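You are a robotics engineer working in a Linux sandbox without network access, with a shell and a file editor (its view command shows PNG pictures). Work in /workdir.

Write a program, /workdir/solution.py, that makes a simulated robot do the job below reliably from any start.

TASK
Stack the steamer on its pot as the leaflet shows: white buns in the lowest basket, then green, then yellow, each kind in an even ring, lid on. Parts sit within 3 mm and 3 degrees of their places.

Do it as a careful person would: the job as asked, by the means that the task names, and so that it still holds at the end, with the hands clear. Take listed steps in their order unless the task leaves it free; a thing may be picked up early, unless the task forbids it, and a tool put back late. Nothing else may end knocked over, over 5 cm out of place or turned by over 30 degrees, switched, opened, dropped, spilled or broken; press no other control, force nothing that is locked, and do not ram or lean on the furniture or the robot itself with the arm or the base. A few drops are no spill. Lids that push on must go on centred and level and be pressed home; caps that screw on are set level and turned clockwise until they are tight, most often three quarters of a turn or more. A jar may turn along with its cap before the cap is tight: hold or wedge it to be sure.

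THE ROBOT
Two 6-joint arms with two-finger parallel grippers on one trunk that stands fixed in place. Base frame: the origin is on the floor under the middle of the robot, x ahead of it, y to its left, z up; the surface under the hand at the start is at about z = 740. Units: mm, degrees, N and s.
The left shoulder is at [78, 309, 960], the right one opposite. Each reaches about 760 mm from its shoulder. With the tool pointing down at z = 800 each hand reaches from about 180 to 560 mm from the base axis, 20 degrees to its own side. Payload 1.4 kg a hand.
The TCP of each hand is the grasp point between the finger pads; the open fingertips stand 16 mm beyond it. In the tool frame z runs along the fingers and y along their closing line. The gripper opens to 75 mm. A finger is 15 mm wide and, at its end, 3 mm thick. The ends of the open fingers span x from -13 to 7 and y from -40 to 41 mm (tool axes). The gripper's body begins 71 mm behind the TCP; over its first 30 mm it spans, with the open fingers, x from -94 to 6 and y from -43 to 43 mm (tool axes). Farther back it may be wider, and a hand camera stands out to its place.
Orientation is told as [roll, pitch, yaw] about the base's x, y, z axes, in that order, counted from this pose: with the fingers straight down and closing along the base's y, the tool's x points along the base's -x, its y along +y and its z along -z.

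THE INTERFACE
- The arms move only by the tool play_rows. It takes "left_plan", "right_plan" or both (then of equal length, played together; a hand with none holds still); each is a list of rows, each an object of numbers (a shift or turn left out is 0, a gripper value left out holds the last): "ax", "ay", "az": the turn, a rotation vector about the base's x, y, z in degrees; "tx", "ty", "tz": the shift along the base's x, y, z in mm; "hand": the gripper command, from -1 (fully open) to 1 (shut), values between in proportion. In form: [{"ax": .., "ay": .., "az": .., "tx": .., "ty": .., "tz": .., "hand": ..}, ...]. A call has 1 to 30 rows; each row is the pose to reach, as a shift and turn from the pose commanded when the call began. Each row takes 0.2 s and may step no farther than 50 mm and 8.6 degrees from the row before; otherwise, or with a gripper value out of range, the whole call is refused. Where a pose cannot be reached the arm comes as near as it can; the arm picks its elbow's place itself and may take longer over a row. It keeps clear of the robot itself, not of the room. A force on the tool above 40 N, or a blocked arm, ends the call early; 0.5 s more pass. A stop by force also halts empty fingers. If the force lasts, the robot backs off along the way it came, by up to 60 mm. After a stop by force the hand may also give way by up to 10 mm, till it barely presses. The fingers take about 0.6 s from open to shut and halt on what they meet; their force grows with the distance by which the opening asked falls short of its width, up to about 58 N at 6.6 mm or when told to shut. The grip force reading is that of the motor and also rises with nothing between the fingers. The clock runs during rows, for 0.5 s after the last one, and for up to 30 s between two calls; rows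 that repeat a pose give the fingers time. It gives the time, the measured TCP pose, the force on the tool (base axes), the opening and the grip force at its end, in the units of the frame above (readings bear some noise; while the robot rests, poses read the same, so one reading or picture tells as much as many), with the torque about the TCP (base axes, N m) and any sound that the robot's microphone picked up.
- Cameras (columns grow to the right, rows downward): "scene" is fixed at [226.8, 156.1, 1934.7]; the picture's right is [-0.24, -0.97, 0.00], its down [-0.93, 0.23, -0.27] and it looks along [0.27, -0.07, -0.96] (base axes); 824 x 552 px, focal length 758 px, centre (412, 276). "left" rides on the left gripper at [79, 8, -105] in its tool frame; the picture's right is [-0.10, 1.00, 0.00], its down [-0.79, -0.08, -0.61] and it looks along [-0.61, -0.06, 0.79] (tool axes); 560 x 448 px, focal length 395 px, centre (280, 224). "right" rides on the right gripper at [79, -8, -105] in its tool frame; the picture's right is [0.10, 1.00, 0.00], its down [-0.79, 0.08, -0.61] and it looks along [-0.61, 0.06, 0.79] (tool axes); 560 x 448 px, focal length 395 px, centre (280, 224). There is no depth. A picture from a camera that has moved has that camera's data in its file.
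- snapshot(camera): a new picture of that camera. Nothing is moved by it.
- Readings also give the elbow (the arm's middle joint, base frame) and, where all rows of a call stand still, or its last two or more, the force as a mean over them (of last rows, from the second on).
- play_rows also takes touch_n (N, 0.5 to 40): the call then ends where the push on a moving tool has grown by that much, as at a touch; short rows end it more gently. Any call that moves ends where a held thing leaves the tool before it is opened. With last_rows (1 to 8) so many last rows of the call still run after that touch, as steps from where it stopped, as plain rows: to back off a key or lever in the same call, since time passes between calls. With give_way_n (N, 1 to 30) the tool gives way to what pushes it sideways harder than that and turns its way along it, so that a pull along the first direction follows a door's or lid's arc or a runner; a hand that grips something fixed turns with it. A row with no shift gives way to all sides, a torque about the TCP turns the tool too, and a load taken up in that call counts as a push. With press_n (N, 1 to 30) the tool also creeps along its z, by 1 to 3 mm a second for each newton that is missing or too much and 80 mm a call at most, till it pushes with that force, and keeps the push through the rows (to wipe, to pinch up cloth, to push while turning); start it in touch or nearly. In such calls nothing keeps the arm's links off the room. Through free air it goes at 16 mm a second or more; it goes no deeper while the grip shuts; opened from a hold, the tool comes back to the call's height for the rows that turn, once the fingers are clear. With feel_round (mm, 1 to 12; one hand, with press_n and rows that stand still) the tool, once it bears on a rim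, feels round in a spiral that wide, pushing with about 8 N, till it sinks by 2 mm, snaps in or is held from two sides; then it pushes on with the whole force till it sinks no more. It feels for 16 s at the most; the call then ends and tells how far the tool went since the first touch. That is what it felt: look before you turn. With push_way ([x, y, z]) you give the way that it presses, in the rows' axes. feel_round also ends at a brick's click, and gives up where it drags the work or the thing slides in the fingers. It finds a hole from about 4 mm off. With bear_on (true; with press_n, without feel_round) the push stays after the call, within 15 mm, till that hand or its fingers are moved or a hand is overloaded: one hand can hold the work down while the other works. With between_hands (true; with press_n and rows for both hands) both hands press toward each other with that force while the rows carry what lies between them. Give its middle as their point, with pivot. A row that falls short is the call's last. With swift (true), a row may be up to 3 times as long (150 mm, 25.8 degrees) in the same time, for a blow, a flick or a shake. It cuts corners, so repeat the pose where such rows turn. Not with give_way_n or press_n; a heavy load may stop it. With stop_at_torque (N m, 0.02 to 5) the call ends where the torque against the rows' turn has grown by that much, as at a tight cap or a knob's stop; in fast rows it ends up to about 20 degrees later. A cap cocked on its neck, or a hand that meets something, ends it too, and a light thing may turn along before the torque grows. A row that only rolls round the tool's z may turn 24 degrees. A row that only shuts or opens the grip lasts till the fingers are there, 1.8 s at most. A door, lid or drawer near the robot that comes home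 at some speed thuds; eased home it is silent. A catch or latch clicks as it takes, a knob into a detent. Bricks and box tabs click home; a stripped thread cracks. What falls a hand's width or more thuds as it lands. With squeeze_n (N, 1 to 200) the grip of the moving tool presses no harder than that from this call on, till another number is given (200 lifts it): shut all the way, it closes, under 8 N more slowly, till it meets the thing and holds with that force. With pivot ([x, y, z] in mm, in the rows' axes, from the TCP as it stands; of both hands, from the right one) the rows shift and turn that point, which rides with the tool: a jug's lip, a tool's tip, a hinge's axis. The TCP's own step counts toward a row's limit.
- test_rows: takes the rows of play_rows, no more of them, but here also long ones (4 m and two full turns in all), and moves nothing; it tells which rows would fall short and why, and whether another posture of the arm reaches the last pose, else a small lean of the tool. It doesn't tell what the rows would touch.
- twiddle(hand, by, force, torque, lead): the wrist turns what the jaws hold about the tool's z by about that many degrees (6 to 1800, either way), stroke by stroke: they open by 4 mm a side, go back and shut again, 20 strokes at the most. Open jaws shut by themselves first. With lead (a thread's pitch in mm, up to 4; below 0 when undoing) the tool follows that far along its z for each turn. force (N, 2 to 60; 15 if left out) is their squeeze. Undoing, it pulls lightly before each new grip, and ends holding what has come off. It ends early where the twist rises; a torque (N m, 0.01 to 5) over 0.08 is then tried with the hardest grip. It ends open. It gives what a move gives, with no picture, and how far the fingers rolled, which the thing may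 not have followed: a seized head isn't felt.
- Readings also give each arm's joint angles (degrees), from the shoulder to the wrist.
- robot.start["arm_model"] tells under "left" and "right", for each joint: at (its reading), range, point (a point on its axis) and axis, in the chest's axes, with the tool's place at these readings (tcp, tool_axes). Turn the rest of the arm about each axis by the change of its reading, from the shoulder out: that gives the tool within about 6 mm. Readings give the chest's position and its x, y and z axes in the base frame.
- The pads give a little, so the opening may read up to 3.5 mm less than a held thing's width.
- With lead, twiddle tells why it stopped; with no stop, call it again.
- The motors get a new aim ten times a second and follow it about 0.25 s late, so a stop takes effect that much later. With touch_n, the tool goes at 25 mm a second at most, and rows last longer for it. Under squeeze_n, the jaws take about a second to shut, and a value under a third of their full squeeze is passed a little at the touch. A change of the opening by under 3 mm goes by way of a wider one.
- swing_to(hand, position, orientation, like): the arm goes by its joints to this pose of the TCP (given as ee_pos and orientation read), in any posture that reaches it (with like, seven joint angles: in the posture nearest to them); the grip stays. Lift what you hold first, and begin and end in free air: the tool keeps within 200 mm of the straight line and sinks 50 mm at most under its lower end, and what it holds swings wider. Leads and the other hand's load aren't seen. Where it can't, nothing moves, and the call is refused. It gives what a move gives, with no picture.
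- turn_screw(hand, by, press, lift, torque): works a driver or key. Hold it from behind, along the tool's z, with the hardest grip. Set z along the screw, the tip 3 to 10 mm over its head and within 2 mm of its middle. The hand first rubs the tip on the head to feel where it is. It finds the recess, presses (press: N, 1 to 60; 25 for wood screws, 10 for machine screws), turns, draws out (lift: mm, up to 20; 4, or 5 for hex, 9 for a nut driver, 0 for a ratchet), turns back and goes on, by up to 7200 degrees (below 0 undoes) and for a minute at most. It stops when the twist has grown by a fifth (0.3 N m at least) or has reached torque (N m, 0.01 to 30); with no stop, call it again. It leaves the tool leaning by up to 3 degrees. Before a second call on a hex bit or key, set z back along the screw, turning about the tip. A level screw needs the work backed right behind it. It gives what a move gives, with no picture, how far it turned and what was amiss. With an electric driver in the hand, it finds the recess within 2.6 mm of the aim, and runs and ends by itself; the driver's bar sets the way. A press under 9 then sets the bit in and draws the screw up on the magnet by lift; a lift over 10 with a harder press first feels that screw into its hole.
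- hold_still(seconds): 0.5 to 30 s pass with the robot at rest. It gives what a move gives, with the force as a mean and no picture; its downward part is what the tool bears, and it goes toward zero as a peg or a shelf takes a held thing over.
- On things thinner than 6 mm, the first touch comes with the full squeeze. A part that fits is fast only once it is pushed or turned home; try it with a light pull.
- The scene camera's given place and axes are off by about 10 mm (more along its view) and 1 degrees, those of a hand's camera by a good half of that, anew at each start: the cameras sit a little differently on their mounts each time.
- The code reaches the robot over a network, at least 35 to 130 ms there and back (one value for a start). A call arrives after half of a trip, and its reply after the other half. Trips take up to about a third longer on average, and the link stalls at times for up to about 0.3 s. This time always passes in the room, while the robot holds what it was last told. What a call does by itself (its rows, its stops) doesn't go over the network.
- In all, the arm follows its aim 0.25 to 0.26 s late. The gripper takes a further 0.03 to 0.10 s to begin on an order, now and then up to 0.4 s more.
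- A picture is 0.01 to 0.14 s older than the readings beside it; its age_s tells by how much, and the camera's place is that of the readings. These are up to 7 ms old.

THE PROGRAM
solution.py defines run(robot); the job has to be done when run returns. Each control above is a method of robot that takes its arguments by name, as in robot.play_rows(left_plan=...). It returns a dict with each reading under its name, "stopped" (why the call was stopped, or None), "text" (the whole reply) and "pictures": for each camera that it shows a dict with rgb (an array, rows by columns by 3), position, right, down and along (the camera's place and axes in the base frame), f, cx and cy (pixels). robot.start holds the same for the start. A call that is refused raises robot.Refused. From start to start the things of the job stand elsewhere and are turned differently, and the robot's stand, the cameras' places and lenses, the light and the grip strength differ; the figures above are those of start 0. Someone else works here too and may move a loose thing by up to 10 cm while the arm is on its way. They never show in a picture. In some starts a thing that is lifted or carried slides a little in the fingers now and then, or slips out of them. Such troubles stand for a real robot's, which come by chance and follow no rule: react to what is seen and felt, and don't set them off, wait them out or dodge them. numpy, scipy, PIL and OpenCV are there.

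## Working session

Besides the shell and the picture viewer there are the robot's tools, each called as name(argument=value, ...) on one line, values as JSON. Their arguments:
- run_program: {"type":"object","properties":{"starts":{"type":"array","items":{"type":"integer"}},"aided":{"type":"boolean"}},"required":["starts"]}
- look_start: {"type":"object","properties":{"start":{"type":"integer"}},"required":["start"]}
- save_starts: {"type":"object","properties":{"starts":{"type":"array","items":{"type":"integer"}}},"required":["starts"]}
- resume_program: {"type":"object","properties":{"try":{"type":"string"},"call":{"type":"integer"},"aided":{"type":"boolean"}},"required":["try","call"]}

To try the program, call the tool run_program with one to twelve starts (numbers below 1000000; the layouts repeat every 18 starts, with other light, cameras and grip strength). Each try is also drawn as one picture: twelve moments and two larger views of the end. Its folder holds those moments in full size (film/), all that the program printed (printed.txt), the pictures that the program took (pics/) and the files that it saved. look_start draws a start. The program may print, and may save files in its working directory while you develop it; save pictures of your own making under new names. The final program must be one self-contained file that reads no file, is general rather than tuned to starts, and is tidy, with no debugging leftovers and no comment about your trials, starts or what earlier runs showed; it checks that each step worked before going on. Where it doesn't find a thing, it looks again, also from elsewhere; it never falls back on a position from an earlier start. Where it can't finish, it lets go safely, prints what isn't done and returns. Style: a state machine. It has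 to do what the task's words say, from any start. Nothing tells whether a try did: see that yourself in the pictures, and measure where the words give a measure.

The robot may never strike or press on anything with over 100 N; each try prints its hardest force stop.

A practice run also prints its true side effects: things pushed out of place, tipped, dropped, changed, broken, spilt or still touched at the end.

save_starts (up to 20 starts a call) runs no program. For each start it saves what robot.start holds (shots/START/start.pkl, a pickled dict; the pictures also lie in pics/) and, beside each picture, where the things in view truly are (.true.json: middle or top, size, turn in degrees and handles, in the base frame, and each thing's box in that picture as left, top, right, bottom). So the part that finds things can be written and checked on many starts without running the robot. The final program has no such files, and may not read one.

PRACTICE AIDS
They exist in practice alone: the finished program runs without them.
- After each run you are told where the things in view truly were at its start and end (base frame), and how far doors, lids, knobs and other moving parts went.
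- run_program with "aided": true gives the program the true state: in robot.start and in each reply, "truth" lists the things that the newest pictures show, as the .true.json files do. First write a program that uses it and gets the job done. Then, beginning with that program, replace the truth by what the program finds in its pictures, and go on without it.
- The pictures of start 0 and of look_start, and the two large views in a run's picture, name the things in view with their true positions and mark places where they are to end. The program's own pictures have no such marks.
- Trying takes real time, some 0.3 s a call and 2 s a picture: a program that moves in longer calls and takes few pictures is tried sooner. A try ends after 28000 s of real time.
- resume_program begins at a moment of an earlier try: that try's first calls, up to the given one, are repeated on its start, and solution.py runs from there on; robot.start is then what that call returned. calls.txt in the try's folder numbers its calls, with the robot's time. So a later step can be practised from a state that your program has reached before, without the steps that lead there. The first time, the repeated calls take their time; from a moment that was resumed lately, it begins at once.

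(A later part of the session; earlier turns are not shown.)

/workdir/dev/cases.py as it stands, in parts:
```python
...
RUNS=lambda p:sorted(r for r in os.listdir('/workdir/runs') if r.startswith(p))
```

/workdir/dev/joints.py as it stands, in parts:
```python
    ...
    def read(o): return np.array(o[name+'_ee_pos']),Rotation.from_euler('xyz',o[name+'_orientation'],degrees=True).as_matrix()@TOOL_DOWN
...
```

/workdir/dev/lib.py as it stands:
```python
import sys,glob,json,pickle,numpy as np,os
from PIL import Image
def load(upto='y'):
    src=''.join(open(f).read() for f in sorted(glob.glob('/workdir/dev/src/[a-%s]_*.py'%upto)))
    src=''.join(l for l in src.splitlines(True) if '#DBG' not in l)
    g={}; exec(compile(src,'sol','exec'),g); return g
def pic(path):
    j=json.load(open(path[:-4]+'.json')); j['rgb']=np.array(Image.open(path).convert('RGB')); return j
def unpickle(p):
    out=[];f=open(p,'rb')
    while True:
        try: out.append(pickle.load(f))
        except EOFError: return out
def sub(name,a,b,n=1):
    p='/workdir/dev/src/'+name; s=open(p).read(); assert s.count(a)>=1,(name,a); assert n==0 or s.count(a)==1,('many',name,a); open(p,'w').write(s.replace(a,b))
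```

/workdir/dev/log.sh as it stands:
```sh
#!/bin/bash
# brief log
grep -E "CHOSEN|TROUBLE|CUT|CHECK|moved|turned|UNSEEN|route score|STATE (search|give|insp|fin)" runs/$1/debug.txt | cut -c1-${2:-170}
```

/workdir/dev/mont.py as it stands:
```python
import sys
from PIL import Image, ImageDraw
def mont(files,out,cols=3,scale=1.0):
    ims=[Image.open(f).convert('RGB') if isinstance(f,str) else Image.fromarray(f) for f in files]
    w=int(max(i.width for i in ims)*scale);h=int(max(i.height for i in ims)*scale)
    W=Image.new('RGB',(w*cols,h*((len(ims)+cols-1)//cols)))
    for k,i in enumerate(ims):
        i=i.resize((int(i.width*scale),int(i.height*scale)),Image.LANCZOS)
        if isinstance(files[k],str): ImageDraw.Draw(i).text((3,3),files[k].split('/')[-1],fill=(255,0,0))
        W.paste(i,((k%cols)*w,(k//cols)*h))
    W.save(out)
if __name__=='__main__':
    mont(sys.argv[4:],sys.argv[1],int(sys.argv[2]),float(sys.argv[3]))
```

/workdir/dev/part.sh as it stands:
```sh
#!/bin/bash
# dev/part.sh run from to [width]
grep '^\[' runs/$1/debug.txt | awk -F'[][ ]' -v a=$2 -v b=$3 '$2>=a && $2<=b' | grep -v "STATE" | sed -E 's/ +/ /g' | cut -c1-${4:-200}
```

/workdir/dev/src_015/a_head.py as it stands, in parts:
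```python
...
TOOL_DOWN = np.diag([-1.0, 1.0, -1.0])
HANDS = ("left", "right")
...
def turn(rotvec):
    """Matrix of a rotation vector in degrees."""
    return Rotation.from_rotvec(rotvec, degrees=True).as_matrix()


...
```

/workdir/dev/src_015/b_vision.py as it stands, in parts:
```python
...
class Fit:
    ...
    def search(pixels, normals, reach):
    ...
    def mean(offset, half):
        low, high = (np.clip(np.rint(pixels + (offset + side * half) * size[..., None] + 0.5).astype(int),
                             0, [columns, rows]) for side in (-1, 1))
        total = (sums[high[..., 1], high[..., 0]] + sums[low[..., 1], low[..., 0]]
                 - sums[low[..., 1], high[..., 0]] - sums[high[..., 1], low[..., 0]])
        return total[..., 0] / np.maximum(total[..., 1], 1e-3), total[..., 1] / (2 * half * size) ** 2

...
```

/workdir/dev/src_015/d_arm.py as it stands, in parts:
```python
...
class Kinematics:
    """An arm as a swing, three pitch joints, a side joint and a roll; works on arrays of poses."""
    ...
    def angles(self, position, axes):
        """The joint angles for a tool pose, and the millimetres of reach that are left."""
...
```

```bash
cd /workdir; cat > dev/t28.py <<'E'
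import sys,re; sys.path.insert(0,'/workdir/dev')
from cases import *
np.set_printoptions(precision=1,suppress=True,linewidth=250)
ALL=[]
for run in RUNS(sys.argv[1]):
    C=unpickle('/workdir/runs/%s/calls.pkl'%run); st=C[0][2]
    K={h:Kinematics(st['arm_model'][h],np.array(st['chest position'])) for h in HANDS}
    L=open('/workdir/runs/%s/debug.txt'%run).read().splitlines()
    for i,l in enumerate(L):
        m=re.search(r'^\[(\d+).* look (\w+) \[(.*?)\] \((.*?)\) jump \[(.*?)\] \[(.*?)\] (\w*)',l)
        if not m or int(m.group(1))<40: continue
        c=int(m.group(1)); h=m.group(2); k=K[h]; jump=np.array(m.group(5).split(),float)
        sur=[x for x in L[max(i-8,0):i] if x.startswith('[%d '%c) and 'surprise' in x]
        def pose(o): return np.array(o[h+'_ee_pos']),Rotation.from_euler('xyz',o[h+'_orientation'],degrees=True).as_matrix()@TOOL_DOWN
        n,kw,o=C[c-1]; j=c-2
        if h+'_plan' not in kw or 'tx' not in kw[h+'_plan'][0]: continue
        while 't' not in C[j][2] or h+'_ee_pos' not in C[j][2]: j-=1
        p,R=pose(C[j][2]); rows=kw[h+'_plan']
        A=np.array([k.angles(p+[r['tx'],r['ty'],r['tz']],turn([r['ax'],r['ay'],r['az']])@R)[0] for r in rows])
        if len(A)<4: continue
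        d=np.diff(A[-6:,2]); ALL.append((run,c,d.max(),d.min(),A[-8:,2].min(),jump[2],len(sur),len(m.group(7)),A[-1,2]))
import pickle; pickle.dump(ALL,open('/tmp/all.pkl','wb'))
X=np.array([a[2:] for a in ALL])
for lo,hi in ((-99,0),(0,3),(3,6),(6,9),(9,12),(12,99)):
    s=(X[:,0]>lo)&(X[:,0]<=hi); t=s&(X[:,5]>0); print('speed',lo,hi,s.sum(),'jump z mean %.2f sd %.2f'%(X[t,3].mean(),X[t,3].std()),'surprised',(X[s,4]>0).sum(),'nothing seen',(X[s,5]==0).sum())
for lo,hi in ((-99,5),(5,10),(10,15),(15,25),(25,199)):
    s=(X[:,2]>lo)&(X[:,2]<=hi); t=s&(X[:,5]>0); print('min elbow',lo,hi,s.sum(),'jump z mean %.2f sd %.2f'%(X[t,3].mean(),X[t,3].std()),'surprised',(X[s,4]>0).sum(),'nothing seen',(X[s,5]==0).sum())
for a in ALL:
    if a[2]>8 and a[4]<15: print(a[0][-2:],a[1],np.array(a[2:]))
E
python3 dev/t28.py 015
```

```text
speed -99 0 244 jump z mean 0.18 sd 0.35 surprised 14 nothing seen 38
speed 0 3 608 jump z mean 0.10 sd 0.39 surprised 19 nothing seen 62
speed 3 6 502 jump z mean -0.04 sd 0.54 surprised 17 nothing seen 58
speed 6 9 233 jump z mean -0.10 sd 0.66 surprised 11 nothing seen 16
speed 9 12 79 jump z mean -0.28 sd 0.75 surprised 5 nothing seen 10
speed 12 99 36 jump z mean -0.09 sd 0.55 surprised 7 nothing seen 8
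min elbow -99 5 6 jump z mean -0.25 sd 0.89 surprised 2 nothing seen 2
min elbow 5 10 24 jump z mean -0.59 sd 1.47 surprised 4 nothing seen 3
min elbow 10 15 98 jump z mean -0.14 sd 0.82 surprised 10 nothing seen 13
min elbow 15 25 138 jump z mean 0.10 sd 0.65 surprised 4 nothing seen 17
min elbow 25 199 1436 jump z mean 0.03 sd 0.42 surprised 53 nothing seen 157
38 572 [ 8.8  0.  12.  -0.4  0.   2.  54. ]
38 876 [12.3 -1.5 14.8  0.2  1.   1.  34.4]
39 210 [ 8.9  0.  11.6 -0.4  0.   2.  45.5]
39 296 [14.4  0.  14.1 -0.3  0.   5.  58.5]
39 362 [13.8  0.  11.4  0.1  0.   1.  39.5]
39 559 [ 8.7  0.  11.2  0.6  0.   1.  48.9]
39 885 [10.8 -6.8 13.5  0.   0.   0.  32.9]
39 904 [ 9.7 -2.2 14.5  0.   0.   0.  35.9]
40 279 [11.7  0.   8.6 -0.1  0.   3.  45.7]
40 676 [11.3  0.  12.4 -0.1  0.   2.  45.1]
41 154 [12.2  0.   8.9 -0.9  0.   2.  38.5]
41 352 [10.   0.  14.9 -0.6  0.   2.  41.4]
41 525 [ 8.3  0.  14.6 -1.8  0.   1.  40.6]
41 695 [14.3 -1.1  9.7  0.   0.   0.  37.3]
41 702 [12.   0.  13.  -1.4  1.   1.  48.3]
41 734 [15.6 -1.5 12.4  0.   0.   0.  43.1]
41 737 [10.1  0.  10.2 -1.   0.   1.  42.1]
41 741 [17.9  0.   6.2 -0.   0.   3.  49.4]
41 915 [14.1  0.  10.6 -0.1  1.   1.  50.7]
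41 1000 [16.9  0.   0.  -0.1  1.   3.  50.3]
41 1004 [ 9.7 -8.6  7.3 -4.7  1.   1.  26. ]
41 1014 [14.7  0.  13.4  0.4  1.   2.  51.8]
41 1045 [ 8.1 -8.1  9.3  0.   0.   0.  27.8]
41 1059 [13.2 -7.3  5.  -1.5  1.   3.  22.7]
41 1179 [ 8.1  0.   8.2 -1.4  0.   2.  26.8]
41 1340 [17.2  0.   0.   0.   0.   0.  50.4]
44 62 [11.2 -1.9 10.3 -1.   0.   3.  28.4]
44 124 [11.1  0.  12.7 -0.8  0.   2.  31.7]
44 448 [ 12.2 -14.    0.    0.    0.    0.   18.7]
44 458 [13.8 -5.3 11.6  0.   0.   0.  30.1]
44 473 [10.2 -2.3  6.   0.   0.   0.  25.1]
44 622 [ 8.6 -0.3 11.3 -0.7  0.   2.  26.1]
44 646 [10.8  0.  11.9  0.   0.   0.  46. ]
44 657 [11.   0.  13.2 -0.2  0.   8.  46.8]
45 263 [ 9.1  0.  12.4 -0.5  0.   1.  28.8]
45 387 [10.   0.  12.2  1.6  0.   1.  43.5]
45 507 [ 9.9  0.  13.5  0.3  0.   2.  42.7]
45 630 [10.5  0.  10.6 -0.7  0.   1.  37.4]
45 650 [13.2  0.  13.3  0.1  0.   1.  41.5]
46 227 [ 8.8  0.  12.8 -0.5  0.   1.  53. ]
46 286 [ 9.6  0.   8.7 -0.4  0.   1.  27.1]
46 419 [ 8.8  0.   7.1 -0.4  0.   1.  57. ]
46 587 [12.8  0.  10.5 -0.1  0.   4.  47.2]
46 856 [ 9.5  0.  11.2 -0.9  0.   3.  30.5]
46 876 [12.5  0.  10.9  0.   0.   0.  35.2]
48 134 [15.2  0.   6.8  0.8  0.   6.  32.2]
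48 382 [12.2  0.  13.   0.3  1.   5.  49.3]
48 458 [10.8  0.  13.3 -1.5  1.   3.  43.7]
48 619 [13.9  0.  14.6  0.2  1.   6.  48.9]
48 858 [ 9.1 -3.9 14.5 -0.3  0.   4.  31.8]
48 1052 [11.4 -2.9 10.6 -0.3  0.   4.  33.8]
48 1296 [14.7 -1.8  8.2 -0.4  0.   2.  37. ]
48 1329 [ 8.9 -0.9 12.6 -0.6  0.   3.  26.1]
48 1336 [ 9.2 -1.2 12.  -0.3  0.   3.  26. ]
50 71 [11.6  0.  12.6  1.6  0.   4.  44.9]
50 399 [ 9.3  0.  13.6 -0.4  0.   2.  37.3]
50 606 [ 8.3  0.  13.1  1.1  0.   1.  37.3]
50 653 [16.9  0.   4.6  1.   0.   1.  36.9]
51 219 [ 8.4  0.  14.6  0.4  0.   2.  30.1]
51 383 [ 9.2  0.  12.2 -0.5  0.   1.  36.1]
51 459 [ 8.8  0.  10.1 -0.8  0.   1.  54.8]
51 552 [10.2  0.  11.1 -0.1  0.   1.  54.1]
51 661 [12.8  0.   7.1 -0.3  0.   1.  44.3]
51 775 [ 9.3  0.  14.9 -0.6  0.   1.  39.2]
52 271 [10.3 -2.  14.4 -0.7  0.   6.  32.4]
52 476 [ 9.2 -3.1  4.8 -0.4  0.   1.  15.5]
52 500 [ 9.7 -2.1 13.7 -0.2  0.   2.  29.9]
53 94 [10.6 -1.  11.1 -0.1  0.   2.  28.7]
53 164 [13.8  0.  12.5  0.   0.   0.  36.8]
53 283 [12.1  0.  14.4  0.2  0.   5.  44.4]
53 326 [ 8.7  0.  11.7 -0.4  0.   1.  38.1]
53 567 [10.4  0.  13.8  0.1  0.   1.  39.3]
```

```bash
cd /workdir; dev/log.sh 015_start51 170 | awk -F'[][ ]' '$2>520 && $2<900'; dev/part.sh 015_start51 808 822 220;  dev/part.sh 015_start51 862 885 220
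```

```text
[526 872 175] CHOSEN left green [372.1 -80.4 757. ] tool (-48 45 0) goal [550.8 187.2 878.7] None
[549 906 178] CHECK green [[1.3, 0.6, 0.0], [-0.1, 0.9, 0.5], [0.3, 0.4, 0.1], [1.1, 1.0, 0.2], [-1.0, -1.1, -0.2]]
[549 906 179] CHOSEN left basket [562.6 403.4 798.1] tool (13 21 -2) goal [512.8 187.7 955.7] -0.5114331666697457
[581 952 183] CHECK basket True [ 0.4  1.7 -0.8] from pot [0.4 1.7] 0.2 [0. 0. 1.]
[581 952 183] TROUBLE the part does not sit true on the stack 
[582 954 183] CHOSEN left basket [513.2 189.2 954.9] tool (0 25 0) goal [512.8 187.5 955.7] -0.5141966646048105
[612 1010 208] CHECK basket True [-0.  -2.1 -0.2] from pot [-0.  -2.1] -0.6 [0. 0. 1.]
[612 1010 208] TROUBLE the part does not sit true on the stack 
[613 1012 208] CHOSEN left basket [512.7 185.6 955.5] tool (0 25 0) goal [512.8 187.7 955.8] -0.5090114341140048
[646 1069 231] CHECK basket True [ 0.4 -1.3 -0.5] from pot [ 0.4 -1.3] -0.4 [0. 0. 1.]
[656 1088 234] TROUBLE a bun was not where it had been seen 
[658 1095 235] CHOSEN left yellow [502.5   7.7 756.7] tool (-30 20 0) goal [478.1 187.4 925.3] None
[678 1125 237] CHECK yellow [[0.5, -1.1, -0.0]]
[678 1125 238] CHOSEN left yellow [ 342.7 -281.8  752.3] tool (-60 45 -0) goal [513.4 222.5 925. ] None
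[703 1165 241] CHECK yellow [[0.6, -1.3, -0.2], [-0.3, 0.2, 0.4]]
[703 1165 241] CHOSEN left yellow [409.6  10.4 756.8] tool (-36 40 0) goal [512.9 152.9 925.3] None
[727 1200 244] CHECK yellow [[0.9, -0.9, -0.3], [1.1, 0.6, 0.0]]
[729 1204 246] CHECK yellow [[0.8, -1.0, -0.3], [-0.2, 0.6, 0.2], [1.0, 0.7, 0.1]]
[729 1204 247] CHOSEN left yellow [343.  210.7 752. ] tool (60 30 0) goal [547.9 187.  925.4] None
[751 1242 250] CHECK yellow [[0.7, -1.3, -0.2], [0.9, 0.9, 0.2], [-0.3, 0.2, 0.4], [1.5, 0.9, 0.4]]
[751 1242 250] CHOSEN left yellow [549.3 187.9 925.7] tool (0 30 0) goal [547.8 187.  925.3] None
[772 1271 252] CHECK yellow [[0.6, -1.3, 0.1], [1.2, 1.1, 0.2], [-0.4, 0.2, 0.8], [-0.5, -0.4, 0.4]]
[772 1271 252] CHOSEN left lid [561.  568.6 768. ] tool (91 -0 -25) goal [512.8 187.5 972. ] -0.43994753666830977
[804 1311 255] CHECK lid True [-0.9 -1.4  0.4] from pot [-1. -2.] -0.3 [0. 0. 1.]
[804 1311 255] TROUBLE the part does not sit true on the stack 
[805 1313 255] CHOSEN left lid [511.9 186.1 972.4] tool (-91 0 30) goal [512.8 187.6 972. ] -0.43411615097050527
[809 1323 255]    moved basket [513.2 186.8 955. ] [512.1 186.5 972.4]
[815 1329 256] TROUBLE list.remove(x): x not in list Traceback (most recent call last):
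[825 1343 257] STATE search
[828 1350 260] CHOSEN left yellow [511.8 151.1 924.5] tool (-54 35 0) goal [388.  16. 757.] None
[847 1380 263] CHOSEN left yellow [545.2 184.7 926.4] tool (-12 30 -0) goal [388. 560. 757.] None
[865 1406 266] CHOSEN left yellow [512.  221.2 926.6] tool (54 45 0) goal [308. 656. 753.] None
[884 1434 268] TROUBLE the part does not get down to its place 
[891 1442 270] TROUBLE the part does not get down to its place 
[898 1450 272] TROUBLE the part does not get down to its place 
[809 1323 255] surprise basket [513.2 186.8 955. ] [-1.1 -0.3 17.4] 401 [ 0.004 -0.003 1. ]
[809 1323 255] moved basket [513.2 186.8 955. ] [512.1 186.5 972.4]
[809 1323 255] surprise basket [513.2 186.8 955. ] [-1.1 -0.3 17.4] 58 [ 0.004 -0.003 1. ]
[809 1323 256] look left [ 505. 186. 1047.] (-90 0 30) jump [ 0.1 -0.3 0.2] [-0.1 -0. -0. ] lb
[809 1323 256] truth ('b', [512.0, 187.0, 956.0, -90.0], [1.2, -0.2, -1.0], -0.7)
[810 1325 256] slide [ 3.5 2.2 -24.3] [ 0.1 0.3 -0.3] err [1.2 0.1 2.7] lag [ 2.2 1.6 -3.8]
[811 1326 256] slide [ -1.3 -0.2 -17.7] [0.1 0. 0.2] err [ 0.5 0.3 -4.2] lag [1.7 1.3 0.5]
[812 1326 256] slide [-0.5 -0.3 -3.7] [-0.2 -0.4 0.2] err [ 0.5 1. -1.8] lag [1.2 0.3 2.3]
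[813 1327 256] slide [-0.4 -0.8 1.3] [-0.1 -0.2 0.1] err [ 0.7 1.3 -0.5] lag [ 0.6 -0.8 2.3]
[814 1328 256] slide [-0.5 -1. 0.4] [ 0. 0.1 -0.3] err [-0.1 -0.9 -0.8] lag [0.9 0.4 3. ]
[814 1328 256] before grip [508.5 187.6 999.1] (-91 0 30) w 29.9 0.1 F [0.7, -0.1, -0.4] lag [0.9 0.4 3. ] [-0.1 -0.9 -0.8]
[815 1329 256] gripped [ 509.1 189.5 1000.2] (-91 0 30) w 7.3 47.1 F [7.6, -5.3, 2.1] lag [ 0.3 -1.6 1.8] ('held', [512.6, 186.4, 972.6])
[815 1329 256] TROUBLE list.remove(x): x not in list Traceback (most recent call last):
[816 1330 256] slide [ 0.1 0.1 15. ] [0. 0. 0.] err [-2.2 -0. -3.3] lag [ 2.4 -1.5 5.2]
[816 1330 257] set-down yaw 84.0 clear 59.9 tool (-6 0 30)
[816 1330 257] set-down yaw 84.0 clear 59.9 tool (-6 0 30)
[818 1336 257] hold lid [ -3.1 -10.8 25.7] fit [ -2.5 -10.6 25.2] tilt [ 0.4 -0.2 -0.1] 0.95 0.58
[818 1336 257] hold yaw 1.1
[818 1336 257] look left [465. 428. 825.] (-6 1 30) jump [0. 0. 0.] [0. 0. 0.] 
[819 1337 257] slide [ 0.4 0.7 -15.5] [ 0.3 0.8 -0.9] err [-2.1 -0.4 -2.4] lag [ 1.6 1.2 -0.7]
[820 1338 257] slide [ 2.1 0.4 -2.6] [ 0.1 -0.5 -0.3] err [0.8 0.2 0.5] lag [ 0.8 1. -1.2]
[821 1339 257] slide [-0.8 -0.2 -8.5] [-0.3 0.2 -0. ] err [ 0.7 0.7 -0.4] lag [ 0.2 0.3 -0.9]
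[822 1340 257] slide [-0.5 -0.5 0.3] [-0.2 -0. -0. ] err [-0. 0.3 -0.9] lag [ 0.4 0.1 -0.1]
[822 1340 257] set down [465.2 429.2 795.3] (-7 -0 30) w 7.3 46.7 F [1.8, -0.7, 0.1] lag [ 0.4 0.1 -0.1] [-0.1 0.4 -0.9] ('held', [467.9, 432.4, 768.1])
[862 1403 265] slide [ 0.5 -0. -7.4] [ 0.1 -0.1 -0. ] err [-0.5 -0.1 -0. ] lag [ 0.1 0.2 -1.8]
[862 1403 265] set down [384.7 557.5 769. ] (42 30 -0) w 29.9 14.4 F [0.3, -0.4, 0.7] lag [ 0.1 0.2 -1.8] [-0.5 -0.1 -0.1] ('held', [387.5, 559.9, 757.9])
[863 1404 265] released [384.7 557.5 769. ] (42 30 -0) w 40.3 0.1 F [-0.1, -2.0, 0.3] lag [ 0.1 0.2 -1.8] ('held', [387.5, 559.9, 757.9])
[864 1405 265] slide [ 0.1 0.1 12. ] [ 0. -0. 0.] err [-1.3 -1.7 -5.5] lag [1.4 2. 3.7]
[865 1406 265] slide [ 1.5 2. 33.6] [ 0.2 -0.4 0.1] err [-0.6 1.7 -0.1] lag [2. 0.2 3.9]
[865 1406 266] CHOSEN left yellow [512. 221.2 926.6] tool (54 45 0) goal [308. 656. 753.] None
[868 1413 267] look left [507. 217. 989.] (54 45 0) jump [-0.2 0.1 -0.5] [ 0. 0.1 -0. ] by
[868 1413 267] truth ('b', [512.0, 187.0, 956.0, -90.0], [-0.1, -1.3, -1.0], -0.8) ('y', [512.0, 223.0, 926.0, 121.0], [0.2, -1.5, -0.6])
[869 1415 267] slide [ 1. -1.2 -27.4] [-0.2 -0.3 -0.2] err [ 0.3 -0.1 -1.6] lag [ 0.4 -0.8 1.5]
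[870 1416 267] slide [ -0.4 0. -16.9] [-0.1 -0. 0.2] err [-0.7 0.8 -0.5] lag [ 1.1 -1.6 2. ]
[871 1417 267] slide [ 0.7 -0.8 -7.5] [ 0. 0. -0.1] err [ 0.5 -1.1 5. ] lag [ 0.6 -0.5 -3. ]
[872 1418 267] slide [-0.4 0.8 -3.8] [ 0.1 0.3 -0. ] err [1. 0.1 2.1] lag [-0.3 -0.9 -3.8]
[873 1418 267] slide [-0.7 -0.1 -1.5] [ 0.2 0.4 -0.1] err [0.1 1.4 0.1] lag [-0.1 -2.3 -3.4]
[874 1419 267] slide [-0.1 -1.1 -0.1] [ 0. 0.1 -0.1] err [-0.3 0.3 -2.6] lag [ 0.3 -2.2 -0.8]
[875 1420 267] slide [ 0.2 -0.2 1.9] [-0.2 -0.3 0. ] err [-0.2 -0.7 -1.8] lag [ 0.4 -1.5 0.3]
[876 1421 267] slide [0.2 0.5 1.3] [-0.1 -0.3 -0. ] err [ 0.5 0.1 -2.1] lag [-0.1 -1.8 2. ]
[876 1421 267] before grip [508.3 215.6 932.8] (54 45 0) w 41.6 0.1 F [2.9, -1.2, 1.2] lag [-0.1 -1.8 2. ] [ 0.5 0.1 -2.1]
[877 1422 267] gripped [508.2 215.6 932.9] (54 45 0) w 30.7 7.6 F [6.0, -2.8, 0.3] lag [-0. -1.8 1.9] ('held', [512.3, 221.4, 925.4])
[878 1424 267] slide [ 0.1 0.3 53. ] [0. 0. 0.] err [ 0.4 -1.1 1.8] lag [-0.4 -0.7 0.1]
[878 1424 267] set-down yaw 6.0 clear 11.5 tool (60 45 0)
[880 1429 268] hold yellow [ 0.2 0. 10.3] fit [-1.5 0.2 11.5] 0.82 0.59
[880 1429 268] look left [305. 652. 803.] (60 45 1) jump [0. 0. 0.] [0. 0. 0.] 
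[881 1431 268] slide [ -0.3 -2.9 -22.6] [-0.1 -0.1 -0.2] err [-1. 0.1 -0.7] lag [ 1.2 -2.1 -1.9]
[882 1431 268] slide [ 0.9 -0.2 -11.4] [-0.2 0.1 -0.1] err [1. 1.1 1.8] lag [ 0.1 -3.2 -3.7]
[883 1432 268] slide [-1.1 -1.2 -9.9] [-0.7 0.4 0. ] err [3.4 5.3 8.8] lag [ -3.3 -8.7 -12.6]
[883 1432 268] set down [307.9 654.8 769.7] (60 47 0) w 30.7 7.2 F [-1.9, -2.0, 4.5] lag [ -3.3 -8.7 -12.6] [3.6 5.5 9.1] ('held', [311.6, 661.5, 763.1])
[884 1434 268] slide [-3.2 -5.1 30.3] [-1.5 1.1 0.1] err [ -6.7 -9.9 -15.5] lag [3.5 1.4 3. ]
[884 1434 268] TROUBLE the part does not get down to its place 
[885 1434 268] slide [ 0.1 0.1 15.1] [-0. 0. 0.] err [ 0.8 -0.1 0. ] lag [2.7 1.6 3. ]
[885 1434 269] set-down yaw 33.0 clear 10.4 tool (87 45 0)
[885 1434 269] set-down yaw 33.0 clear 10.4 tool (87 45 0)
```

```bash
cd /workdir; dev/part.sh 015_start52 472 487 220; echo; dev/part.sh 015_start38 163 177 220;  dev/part.sh 015_start38 364 371 220; dev/log.sh 015_start38 170 | awk -F'[][ ]' '$2>160 && $2<505' | grep -v CHECK
```

```text
[472 797 151] look left [492. 105. 996.] (69 -8 -12) jump [-0.6 -1.4 0.7] [-0.2 -0.1 -0.2] bbggg
[472 797 151] truth ('b', [513.0, 90.0, 909.0, -91.0], [5.2, -6.8, -0.0], -1.4) ('g', [527.0, 127.0, 879.0, -26.0], [5.7, -7.3, 0.1]) ('g', [483.0, 111.0, 879.0, -53.0], [5.7, -5.0, -0.6]) ('g', [482.0, 67.0, 879.0, 3.0]
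[472 797 151] CHECK green [[1.2, 0.5, 0.1], [0.4, -0.9, -0.6], [-0.2, -0.3, -0.0]]
[473 805 155] CHOSEN right green [ 748.7 -205. 752.6] tool (0 55 0) goal [340. 16. 753.] None
[476 812 156] look right [ 734. -209. 795.] (0 54 -1) jump [-0.7 -2.1 -0.4] [-0.1 0.2 -0.1] g
[477 813 156] slide [ 6.4 4.6 -13.8] [ 0.5 -1.5 0.1] err [ 8.3 0.2 13.7] lag [-2.5 2. -7.8]
[478 814 156] slide [ -8.4 -0.4 -25.7] [-0.4 2. 0.1] err [-1.6 0.9 -6.7] lag [-0.8 1.1 -1.1]
[479 815 156] slide [ 1.7 -0.8 -1.3] [ 0. -0.3 0.2] err [ 1.3 -1.3 2. ] lag [-2.1 2.3 -3.1]
[480 816 156] slide [-1. 0.9 -1.5] [ 0.1 0.1 -0. ] err [-1.7 0.5 -2.9] lag [-0. 1.6 0.3]
[481 817 156] slide [ 1.3 -0.4 2.2] [ 0.1 -0.2 -0.1] err [-0.8 1.3 -0.3] lag [ 0.4 0.4 -0.1]
[482 818 156] slide [ 0.6 -1. 0.2] [-0.1 -0. 0. ] err [-0.3 -0.3 -1.3] lag [0.4 1. 1.1]
[483 819 156] slide [0.2 0.2 1. ] [-0.1 -0.1 0. ] err [-0.2 -0.2 -0.5] lag [0.5 1.2 1.3]
[483 819 156] before grip [ 740. -205.4 761.1] (-0 55 0) w 50.2 0.0 F [-0.7, 0.1, 0.4] lag [0.5 1.2 1.3] [-0.2 -0.2 -0.5]
[484 822 156] gripped [ 739.1 -205.1 759.6] (0 55 -0) w 0.1 10.7 F [-0.6, 0.3, -0.1] lag [1.4 1. 2.8] ('held', [748.7, -205.1, 752.6])
[485 823 156] slide [ 0.1 -0.4 40. ] [-0. 0. 0.] err [-0.7 0.6 -5.4] lag [2.1 0.4 8.2]
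[485 823 156] TROUBLE the part is not in the hand 
[486 824 156] slide [ 0. -0.2 15. ] [-0. 0. -0.] err [ 0.2 -0. -2. ] lag [ 2. 0.4 10.1]

[165 273 76] look left [456. 253. 952.] (49 -8 -12) jump [ 0.1 -1.1 -0.3] [-0.1 -0.1 -0.3] bbww
[165 273 76] truth ('b', [473.0, 234.0, 862.0, -92.0], [-0.1, -1.4, -0.9], -0.3) ('w', [443.0, 258.0, 832.0, 122.0], [-0.5, -1.2, 0.2]) ('w', [442.0, 214.0, 832.0, -57.0], [-0.2, -1.0, -0.7])
[165 273 76] CHECK white [[-0.8, 0.6, 1.1], [0.3, 1.7, 0.2]]
[165 273 77] CHOSEN left white [710.1 18. 753. ] tool (-42 55 7) goal [486.5 268.4 831.1] None
[168 282 78] look left [705. 26. 808.] (-42 55 7) jump [ 0.1 0.6 -0.7] [0.1 0. 0. ] w
[169 284 78] slide [ -2.3 -3.8 -25.9] [ 0.3 0.3 -0.3] err [-2.7 -1.4 -4. ] lag [ 1.2 -0.7 -2.2]
[170 285 78] slide [ 2.7 1.4 -8. ] [-0.4 -0.3 0.1] err [-0.2 -0. 0. ] lag [ 1.4 -0.7 -2.2]
[171 286 78] slide [ 0.1 0. -8. ] [-0.2 -0.1 -0. ] err [ 1.9 -1.3 3.6] lag [-0.5 0.6 -5.8]
[172 286 78] slide [-1.5 1. -2.7] [ 0.2 0.3 -0. ] err [-1.1 -1. -4. ] lag [ 1.1 1.3 -0.9]
[173 287 78] slide [0.9 0.8 3. ] [ 0. -0.1 -0. ] err [ 1.9 -0.4 1.5] lag [-1. 1.5 -3.4]
[174 288 78] slide [-1.4 0.3 -1.1] [ 0.1 0.1 -0.1] err [-1.2 0.2 -5.2] lag [0.7 1.2 2.1]
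[175 289 78] slide [ 0.9 -0.1 3.9] [ 0. -0. 0.] err [-0.6 1.2 -2.1] lag [1. 0. 2.9]
[176 289 78] slide [ 0.5 -0.9 1.6] [-0.1 -0.2 -0. ] err [ 0.9 -0.7 3.4] lag [-0.1 1. -1. ]
[176 289 78] before grip [703.6 21.8 765.4] (-42 55 7) w 50.9 0.0 F [3.6, -0.8, -0.6] lag [-0.1 1. -1. ] [ 0.9 -0.7 3.4]
[176 289 78] TROUBLE the hand does not get to the part 
[177 290 78] slide [ 0.1 0.1 15. ] [-0. -0. -0.] err [-1.9 0.6 -8.6] lag [1.9 0.5 7.6]
[177 290 79] CHOSEN left white [709.9 17.8 753. ] tool (-42 55 7) goal [486.5 268.4 831.1] None
[364 583 137] CHOSEN right white [709.9 16.4 753.3] tool (30 59 -0) goal [ 324. -128. 757.] None
[367 590 137] look right [705. 7. 806.] (30 59 -0) jump [ 1.8 -5. -4.3] [-0.4 0.2 -0. ] w
[368 591 137] slide [ -3.1 5.7 -21.3] [0.1 0.2 0.2] err [-0.6 -0.5 -3. ] lag [-0.4 0.5 -2.4]
[369 592 137] slide [ 0.5 0.6 -9. ] [ 0.3 -0.3 -0. ] err [0.7 0.1 4.3] lag [-1.1 0.5 -6.8]
[370 593 137] slide [ -0.7 -0. -12.4] [ 0.1 -0. -0.1] err [ 1.6 -0.5 12.2] lag [ -2.7 1.1 -19.1]
[370 593 137] before grip [703.7 11.9 777. ] (30 59 -0) w 49.9 0.1 F [10.4, 4.3, 2.7] lag [ -2.7 1.1 -19.1] [ 1.6 -0.5 12.2]
[370 593 137] TROUBLE the hand does not get to the part 
[371 594 137] slide [ 0.1 -0.1 15. ] [ 0. -0. 0.] err [ -1.3 1.2 -13.8] lag [-1.3 -0.3 -5.2]
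[371 594 140] CHOSEN right white [709.9 16.8 753.4] tool (30 59 -0) goal [ 324. -128. 757.] None
[165 273 77] CHOSEN left white [710.1  18.  753. ] tool (-42 55 7) goal [486.5 268.4 831.1] None
[176 289 78] TROUBLE the hand does not get to the part 
[177 290 79] CHOSEN left white [709.9  17.8 753. ] tool (-42 55 7) goal [486.5 268.4 831.1] None
[180 294 79] STATE inspect
[183 297 80] TROUBLE the part was not where it had been seen 
[184 298 81] CHOSEN left white [ 438.6 -285.8  753. ] tool (-78 53 7) goal [486.5 268.4 831.1] None
[195 313 82] TROUBLE the hand does not get to the part 
[196 314 83] CHOSEN left white [ 439.1 -286.1  752.7] tool (-30 55 -7) goal [486.5 268.4 831.1] None
[199 318 84] STATE inspect
[202 322 85] TROUBLE the part was not where it had been seen 
[203 324 86] CHOSEN left white [ 438.4 -286.4  752.7] tool (-78 53 7) goal [486.5 268.4 831.1] None
[231 363 92] CHOSEN left white [484.8 269.1 831.4] tool (48 40 7) goal [486.8 268.5 831.2] None
[252 393 99] CHOSEN left white [253.4 -27.2 753.4] tool (6 -10 -7) goal [483.9 196.1 831.1] None
[280 436 108] CHOSEN left white [440.4 213.4 831.7] tool (6 10 -7) goal [442.  211.4 831.1] None
[283 449 110] STATE inspect
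[286 454 111] TROUBLE the part was not where it had been seen 
[287 456 111] STATE search
[290 459 116] CHOSEN left white [481.9 197.5 832.2] tool (-54 40 0) goal [484.1 195.7 831. ] None
[314 498 123] CHOSEN left white [440.2 213.6 832.1] tool (42 10 7) goal [ 324. -128.  757.] None
[343 545 131] CHOSEN left white [ 324.5 -128.   757.1] tool (-54 15 0) goal [441.8 211.4 831. ] None
[364 583 137] CHOSEN right white [709.9  16.4 753.3] tool (30 59 -0) goal [ 324. -128.  757.] None
[370 593 137] TROUBLE the hand does not get to the part 
[371 594 140] CHOSEN right white [709.9  16.8 753.4] tool (30 59 -0) goal [ 324. -128.  757.] None
[374 599 140] STATE inspect
[377 603 141] TROUBLE the part was not where it had been seen 
[378 604 158] TROUBLE the next part is not found or cannot be gripped 
[379 621 158] STATE search
[410 672 170] TROUBLE a bun was not where it had been seen 
[411 673 170] STATE search
[456 747 188]    turned lid 2.5108740662534053 [[-2.01524027]]
[483 800 200] CHOSEN left white [710.5  15.2 752.9] tool (-42 55 7) goal [511.8 230.7 831.1] None
```

```bash
cd /workdir; python3 - <<'E'
import sys; sys.path.insert(0,'/workdir/dev')
from cases import *
for run in RUNS('015'):
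    last=None
    for V in unpickle('/workdir/runs/%s/views.pkl'%run):
        for t in V['truth'] or []:
            if t['name']=='steamer pot':
                k=(t['centre'],t['yaw'])
                if k!=last: print(run,V['call'],k); last=k
E
dev/part.sh 015_start40 650 695 200 | grep -v "slide \[" ; dev/part.sh 015_start45 632 642 200;  dev/part.sh 015_start48 368 374 200
```

```text
015_start38 4 ([474.0, 233.0, 777.0], -92.0)
015_start39 4 ([463.0, 90.0, 777.0], -90.0)
015_start39 661 ([464.0, 90.0, 777.0], -90.0)
015_start40 4 ([430.0, 28.0, 777.0], -90.0)
015_start40 700 ([430.0, 25.0, 777.0], -87.0)
015_start41 4 ([483.0, 32.0, 777.0], -91.0)
015_start44 4 ([398.0, 232.0, 777.0], -89.0)
015_start45 4 ([463.0, 140.0, 777.0], -90.0)
015_start46 4 ([513.0, 190.0, 777.0], -90.0)
015_start48 4 ([513.0, 90.0, 777.0], -90.0)
015_start48 581 ([531.0, 112.0, 777.0], -84.0)
015_start50 4 ([487.0, 82.0, 777.0], -89.0)
015_start51 4 ([513.0, 190.0, 777.0], -90.0)
015_start52 4 ([513.0, 90.0, 777.0], -90.0)
015_start53 4 ([463.0, 240.0, 777.0], -90.0)
[652 1116 212] look left [ 417. 40. 1034.] (70 -8 -12) jump [0.4 0.1 0.4] [-0. -0.1 0. ] by
[652 1116 212] truth ('b', [430.0, 28.0, 956.0, -90.0], [2.9, -5.5, -1.0], -1.2)
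[652 1116 212] CHECK yellow [[0.4, -0.3, -0.2]]
[652 1116 212] CHOSEN left yellow [ 479.3 -204.5 757.1] tool (-48 40 0) goal [433.8 57. 925. ] None
[655 1126 213] look left [ 476. -199. 812.] (-48 40 -0) jump [ 0. -0.2 0.6] [-0. -0. -0.] y
[663 1133 213] before grip [ 475.9 -202. 773. ] (-48 41 0) w 47.7 0.1 F [8.4, -10.0, -1.6] lag [-0.6 -0.4 -2.7] [ 1. -2.4 5.9]
[663 1133 213] TROUBLE the hand does not get to the part 
[664 1134 214] CHOSEN left yellow [ 479.3 -204.6 757. ] tool (-48 40 0) goal [433.8 57. 925.1] None
[667 1137 214] look left [ 475. -198. 805.] (-48 40 0) jump [-0.1 0.1 -0.1] [ 0. 0. -0.] y
[671 1141 214] before grip [ 474.3 -200.2 766.6] (-48 40 -0) w 47.7 0.0 F [-3.0, 2.7, 0.3] lag [ 0.1 -1.9 -2.1] [-0.5 -0.5 -0.4]
[672 1143 214] gripped [ 474.4 -200.4 763.2] (-48 40 -0) w 30.3 10.0 F [-1.0, 2.5, 0.0] lag [-0. -1.6 1.3] ('held', [478.7, -205.2, 757.0])
[673 1144 214] set-down yaw 90.0 clear 1.9 tool (42 40 -0)
[676 1154 216] hold yellow [-0.9 -0. 8.9] fit [-3.4 -0.4 12.1] 0.81 0.55
[676 1154 216] look left [428. 53. 981.] (42 40 0) jump [-0.2 -0.6 -0.1] [ 0. -0. -0.1] bl
[676 1154 216] truth ('b', [430.0, 28.0, 956.0, -90.0], [3.2, -5.4, -0.6], -1.2)
[679 1158 216] set down [429.3 52.8 933.1] (42 40 -0) w 30.3 10.5 F [6.0, -6.7, 1.4] lag [-1.2 -0.8 2.9] [0.3 0.2 0.6] ('held', [434.3, 57.4, 927.0])
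[680 1159 216] released [429.2 52.7 932.5] (42 40 -0) w 39.2 0.0 F [1.5, -1.8, 0.6] lag [-1.1 -0.7 3.5] ('held', [434.2, 57.3, 926.4])
[685 1166 218] look left [ 417. 40. 1036.] (70 -7 -12) jump [0.4 0.3 0.3] [ 0. -0.1 0. ] byy
[685 1166 218] truth ('b', [430.0, 28.0, 956.0, -90.0], [3.2, -5.4, -0.7], -1.2)
[685 1166 218] CHECK yellow [[0.5, -0.5, -0.6], [-0.3, 0.6, 0.3]]
[685 1166 218] CHOSEN left yellow [210.3 -3.6 752.5] tool (-138 53 -0) goal [432.6 -12.5 925.3] None
[688 1186 220] CUT lag 58.01666356569649
[688 1186 220] TROUBLE the arm was stopped on its way 
[689 1186 220] CUT lag 48.79105075146444
[689 1186 221] CHOSEN left yellow [210.3 -3.6 752.5] tool (-138 53 -0) goal [432.6 -12.5 925.3] None
[691 1190 221] CUT lag 57.740707680068915
[691 1190 221] TROUBLE the arm was stopped on its way 
[692 1191 221] CUT lag 48.69346556095928
[692 1191 224] route score -inf
[692 1191 224] TROUBLE no clear way for the arm 
[693 1195 224] CUT lag 32.640714371011995
[693 1195 227] route score -inf
[693 1195 227] TROUBLE no clear way for the arm 
[632 997 153] slide [ -3. -1.6 -20.2] [-0.6 0.7 0. ] err [-0.1 0. 2.1] lag [-1.7 -0.8 -3. ]
[633 998 153] slide [ 0. 0. -10.1] [-0.2 0.2 -0. ] err [-1.9 -0.8 -3. ] lag [0.3 0.1 0. ]
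[634 999 153] slide [1.5 0.6 2.3] [ 0.3 -0.5 -0. ] err [-0.6 0.9 -2.6] lag [ 0.5 -1. 1.9]
[635 1000 153] slide [ 0.5 -0.7 2. ] [ 0.2 -0.2 -0.1] err [ 0.3 -0.6 -1.9] lag [ 0.1 -0.2 3.3]
[636 1000 153] slide [-0.2 0.5 1.5] [ 0.1 0.1 -0. ] err [-0.2 -0.1 -1.9] lag [ 0.4 -0.2 4.6]
[637 1001 153] slide [0.2 0.1 1.4] [ 0.1 -0. -0. ] err [-0.7 -0.9 -1.4] lag [1. 0.7 5.6]
[638 1002 153] slide [0.5 0.7 1.1] [ 0.1 -0.2 -0. ] err [1.1 1.2 1.9] lag [-0.3 -0.7 3.3]
[638 1002 153] before grip [513.7 510.1 798. ] (89 -10 -10) w 30.3 0.1 F [-1.4, -1.3, 0.6] lag [-0.3 -0.7 3.3] [1.1 1.2 1.9]
[639 1003 153] gripped [513.6 510.4 799.7] (88 -10 -10) w 7.4 38.4 F [10.5, 6.7, 0.4] lag [-0.3 -1. 1.5] ('held', [515.5, 509.6, 767.7])
[640 1004 153] slide [ 0.1 -0.2 26. ] [-0. -0. 0.] err [-1. -1.7 -4.6] lag [0.8 0.7 6.2]
[640 1004 153] TROUBLE the part is not in the hand 
[641 1006 153] CUT left stopped in row 2 (left hand): the held thing left the tool; the commanded pose is now the measured one [] 14.170566625521651
[641 1006 153] slide [ 0. -0.1 15. ] [-0. -0. 0.] err [-0.9 0.6 -7.9] lag [0. 0. 0.]
[368 647 130] slide [-1.2 -0.3 -0.5] [-0. -0.1 -0.1] err [ 1.2 -0.1 0.2] lag [-1.2 1.7 -2.4]
[369 648 130] slide [-0.9 0. -0.2] [ 0. -0.1 -0. ] err [-0.9 -0.6 -1.3] lag [-0. 2.3 -1.1]
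[370 649 130] slide [0.7 0.5 0.9] [-0. -0.2 0.1] err [-0.3 0.2 -1.8] lag [0.1 1.9 0.4]
[371 650 130] slide [ 0.3 -0.2 1.3] [-0.1 -0.2 -0. ] err [ 0. 0.3 -1.8] lag [-0.1 1.7 1.8]
[371 650 130] before grip [543.5 -43.7 762. ] (-6 51 7) w 49.7 0.2 F [1.4, -0.7, -1.1] lag [-0.1 1.7 1.8] [ 0. 0.3 -1.8]
[372 655 130] gripped [542.7 -43.6 762. ] (-6 51 7) w 34.8 12.7 F [0.5, -1.4, -0.6] lag [0.7 1.6 1.8] ('held', [551.6, -42.8, 757.2])
[373 658 130] slide [ 0.2 0.5 40.2] [-0. -0. -0.] err [-0.4 2.9 -3.2] lag [ 1.2 -1.2 5. ]
[373 658 130] TROUBLE the part is not in the hand 
[374 659 130] slide [ 0.1 0.2 15.1] [-0. -0. -0.] err [-0.7 0.8 -1.8] lag [ 2. -2. 6.9]
```

```bash
cd /workdir; dev/part.sh 015_start48 540 592 200 | grep -v "slide \[" ; python3 - <<'E'
import sys; sys.path.insert(0,'/workdir/dev')
from show import *
for run,cs in (('40',(687,688,689,691,692)),('45',(640,641)),('48',(372,373)),('39',(354,))):
    C=unpickle('/workdir/runs/015_start%s/calls.pkl'%run)
    for c in cs:
        n,k,o=C[c]; print(run,c,n,len(k.get('left_plan',[])),[l for l in o['text'].splitlines() if not l.startswith(('right','chest','left joints allow','left_elbow'))])
E
```

```text
[544 942 175] look left [490. 97. 996.] (-119 -8 12) jump [-0. 0.3 0.1] [-0.1 -0. 0.3] bygggg
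[544 942 175] truth ('b', [512.0, 91.0, 909.0, -90.0], [0.7, -3.7, -0.7], -1.2) ('g', [524.0, 54.0, 879.0, 6.0], [0.6, -5.1, -0.5]) ('g', [479.0, 68.0, 879.0, -88.0], [0.9, -4.1, -0.6]) ('g', [481.0, 
[544 942 175] CHECK green [[1.3, -2.3, 0.2], [-0.9, -1.9, 0.1], [0.9, 0.9, 0.1], [0.7, -0.7, 0.5]]
[544 942 177] CHOSEN left green [524.6 48.9 878.5] tool (-60 40 -7) goal [523.3 51.2 878.3] None
[547 951 178] look left [521. 55. 933.] (-60 40 -7) jump [-0.3 -0.7 -0.3] [-0.1 0. -0.1] bgg
[547 951 178] truth ('b', [512.0, 91.0, 909.0, -90.0], [0.7, -3.7, -0.7], -1.2) ('g', [479.0, 68.0, 879.0, -88.0], [0.9, -4.1, -0.5]) ('g', [524.0, 54.0, 879.0, 6.0], [0.7, -4.8, -0.3])
[553 958 178] before grip [523. 55.2 887. ] (-60 40 -7) w 41.9 0.1 F [5.5, -2.4, -0.4] lag [ 0.9 0.5 -0.2] [ 0.6 -0.4 -0.1]
[554 960 178] gripped [522.9 54.9 886.7] (-60 40 -7) w 32.2 11.8 F [1.1, -0.1, -0.4] lag [1. 0.8 0.1] ('held', [524.3, 49.0, 878.7])
[555 961 178] set-down yaw 84.0 clear 7.5 tool (-54 40 -7)
[557 963 178] hold green [ 0.7 -0.6 10. ] fit [ 1.6 -0.6 8.1] 0.87 0.68
[557 963 179] look left [521. 60. 934.] (-54 40 -7) jump [ 0.5 0.1 -0.1] [ 0. -0.1 -0. ] b
[557 963 179] truth ('b', [512.0, 91.0, 909.0, -90.0], [0.7, -3.7, -0.7], -1.2)
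[561 968 179] set down [521.2 56.7 887.1] (-54 40 -7) w 32.2 11.7 F [-0.3, 0.3, 0.7] lag [ 0.6 -0.8 -1. ] [-0.2 -0.1 0.1] ('held', [523.1, 51.1, 879.4])
[562 969 179] released [521.7 56.3 886.2] (-54 40 -7) w 40.1 0.0 F [-0.8, -0.7, -0.2] lag [ 0.1 -0.4 -0.2] ('held', [523.6, 50.6, 878.6])
[567 977 181] look left [492. 100. 996.] (-129 -8 12) jump [ 0.2 -0.7 0.5] [-0.1 -0.1 0. ] bygggg
[567 977 181] truth ('b', [512.0, 91.0, 909.0, -90.0], [0.7, -3.8, -0.7], -1.2) ('g', [479.0, 68.0, 879.0, -88.0], [0.9, -3.9, -0.5]) ('g', [481.0, 115.0, 879.0, -174.0], [1.6, -3.2, -0.5]) ('g', [524
[567 977 181] CHECK green [[-0.9, -1.7, 0.2], [1.0, 1.1, 0.2], [0.5, 1.0, 0.1], [0.6, -0.6, 0.5]]
[568 1002 198] CHOSEN right green [472.1 -44.5 757.7] tool (102 20 -7) goal [292. -64. 753.] None
[572 1012 200] look right [479. -45. 822.] (103 21 -9) jump [-0.4 -0.2 -0.1] [-0.1 -0.1 -0.1] yg
[573 1014 200] CUT lag 45.582421906545406
[574 1015 200] CUT lag 97.00261205799099
[575 1017 200] CUT right stopped in row 4 (right hand): the arm was blocked (hand on something outside); the commanded pose is now the measured one [] 167.41042418083077
[577 1019 200] before grip [469. -49.3 764.6] (102 20 -6) w 50.4 0.0 F [1.5, 0.7, 1.0] lag [9.8 5.1 8.8] [-2.9 -1. -2.8]
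[578 1022 200] gripped [467.4 -50.7 762.6] (101 19 -6) w 30.9 8.1 F [0.3, -0.6, -0.1] lag [11.4 6.5 10.8] ('held', [467.7, -45.4, 756.9])
[579 1023 201] set-down yaw 312.0 clear 0.9 tool (53 19 -6)
[581 1026 202] hold green [-3. -0.6 7.2] fit [ 4.4 -0.6 8.3] 0.72 0.64
[581 1026 202] look right [280. -75. 785.] (52 17 -3) jump [0. 0. 0.] [0. 0. 0.] 
[584 1030 202] set down [291.5 -63.1 765.3] (53 19 -6) w 30.9 8.3 F [-0.4, -0.3, 0.8] lag [8.8 8.7 3.9] [ 0.4 -0.6 0.8] ('held', [292.4, -64.6, 755.6])
[585 1031 202] released [291.3 -63. 765.3] (53 19 -6) w 39.9 0.0 F [-0.6, -0.8, 0.8] lag [9. 8.6 3.9] ('held', [292.2, -64.5, 755.6])
[591 1045 204] look left [307. -25. 842.] (-80 20 -12) jump [-0.5 2. -0.5] [ 0.1 0. -0.3] g
40 687 play_rows 30 ['t: 1179.2', 'left_ee_pos: [363.8, 47.1, 1267.4]', 'left_orientation: [32.3, -54.6, -110.2]', 'left_wrist_force: [-2.2, 1.9, -3.6]', 'left_moment: [-0.01, 0.03, -0.03]', 'left_gripper_width: 48.8', 'left_gripper_force: 0.1', 'left_joint angles: [28.9, 18.8, 0.0, 24.3, 84.7, 53.0, -45.7]']
40 688 play_rows 28 ['t: 1185.5', 'left_ee_pos: [250.1, -25.2, 838.4]', 'left_orientation: [17.4, -51.7, -149.1]', 'left_wrist_force: [-3.0, 2.7, 10.8]', 'left_moment: [-0.4, -0.43, 0.2]', 'left_gripper_width: 48.8', 'left_gripper_force: 0.0', 'left_joint angles: [43.2, 24.8, 0.0, 116.9, 30.4, 36.7, -93.4]', 'the left forearm leant on something, up to 22 N']
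40 689 play_rows 2 ['t: 1186.5', 'left_ee_pos: [248.3, -23.7, 840.4]', 'left_orientation: [16.4, -51.8, -148.6]', 'left_wrist_force: [-1.0, 0.1, 5.7]', 'left_moment: [-0.36, -0.41, 0.02]', 'left_gripper_width: 48.8', 'left_gripper_force: 0.0', 'left_joint angles: [43.2, 24.6, 0.0, 116.4, 32.0, 36.7, -93.9]', 'the left forearm leant on something, up to 19 N']
40 691 play_rows 6 ['t: 1190.2', 'left_ee_pos: [248.2, -25.4, 839.7]', 'left_orientation: [16.9, -51.7, -149.4]', 'left_wrist_force: [-2.8, 1.5, 11.6]', 'left_moment: [-0.35, -0.33, 0.14]', 'left_gripper_width: 48.8', 'left_gripper_force: 0.1', 'left_joint angles: [43.4, 25.0, 0.0, 116.2, 31.9, 36.7, -94.2]', 'the left forearm leant on something, up to 21 N']
40 692 play_rows 2 ['t: 1191.2', 'left_ee_pos: [247.1, -24.9, 840.7]', 'left_orientation: [16.3, -51.8, -149.0]', 'left_wrist_force: [-0.6, 0.0, 6.0]', 'left_moment: [-0.4, -0.45, 0.01]', 'left_gripper_width: 48.8', 'left_gripper_force: 0.1', 'left_joint angles: [43.4, 24.8, 0.0, 116.1, 32.5, 36.7, -94.3]', 'the left forearm leant on something, up to 20 N']
45 640 play_rows 2 ['t: 1004.4', 'left_ee_pos: [501.1, 512.7, 817.8]', 'left_orientation: [-8.2, 5.2, 87.6]', 'left_wrist_force: [1.3, 1.5, -2.7]', 'left_moment: [0.03, -0.04, -0.07]', 'left_gripper_width: 0.0', 'left_gripper_force: 0.1', 'left_joint angles: [-33.0, 59.3, 0.0, 54.3, 62.6, 81.0, 55.3]']
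45 641 play_rows 2 ['t: 1005.5', 'left_ee_pos: [500.2, 513.2, 824.9]', 'left_orientation: [-8.2, 5.2, 87.7]', 'left_wrist_force: [0.9, 1.4, 0.9]', 'left_moment: [-0.06, 0.0, 0.02]', 'left_gripper_width: 0.0', 'left_gripper_force: 0.0', 'left_joint angles: [-33.1, 58.8, 0.0, 53.6, 63.8, 81.0, 55.3]', 'stopped in row 2 (left hand): the held thing left the tool; the commanded pose is now the measured one']
48 372 play_rows 1 ['t: 655.1', 'left_ee_pos: [547.7, -39.1, 759.7]', 'left_orientation: [7.2, -49.0, -7.4]', 'left_wrist_force: [0.5, -1.4, -0.6]', 'left_mean force: [1.14, -0.97, -0.68]', 'left_moment: [-0.04, 0.02, 0.01]', 'left_gripper_width: 34.8', 'left_gripper_force: 12.7', 'left_joint angles: [41.7, 62.7, 0.0, 70.3, 6.9, 121.7, 25.7]']
48 373 play_rows 3 ['t: 657.9', 'left_ee_pos: [547.4, -35.8, 796.6]', 'left_orientation: [7.8, -48.7, -7.8]', 'left_wrist_force: [0.2, -0.6, -0.4]', 'left_moment: [-0.08, 0.04, 0.04]', 'left_gripper_width: 0.0', 'left_gripper_force: 0.0', 'left_joint angles: [41.5, 58.1, 0.0, 70.0, 12.1, 121.7, 25.5]']
39 354 play_rows 19 ['t: 614.0', 'left_ee_pos: [471.0, -159.5, 971.7]', 'left_orientation: [-8.2, -42.8, -47.4]', 'left_wrist_force: [3.7, -3.5, 0.0]', 'left_moment: [0.14, -0.04, -0.04]', 'left_gripper_width: 14.7', 'left_gripper_force: 0.3', 'left_joint angles: [45.8, 61.1, 0.0, 22.0, 54.4, 80.7, -1.2]', 'heard: thud', 'stopped in row 9 (left hand): the held thing left the tool; the commanded pose is now the measured one']
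```

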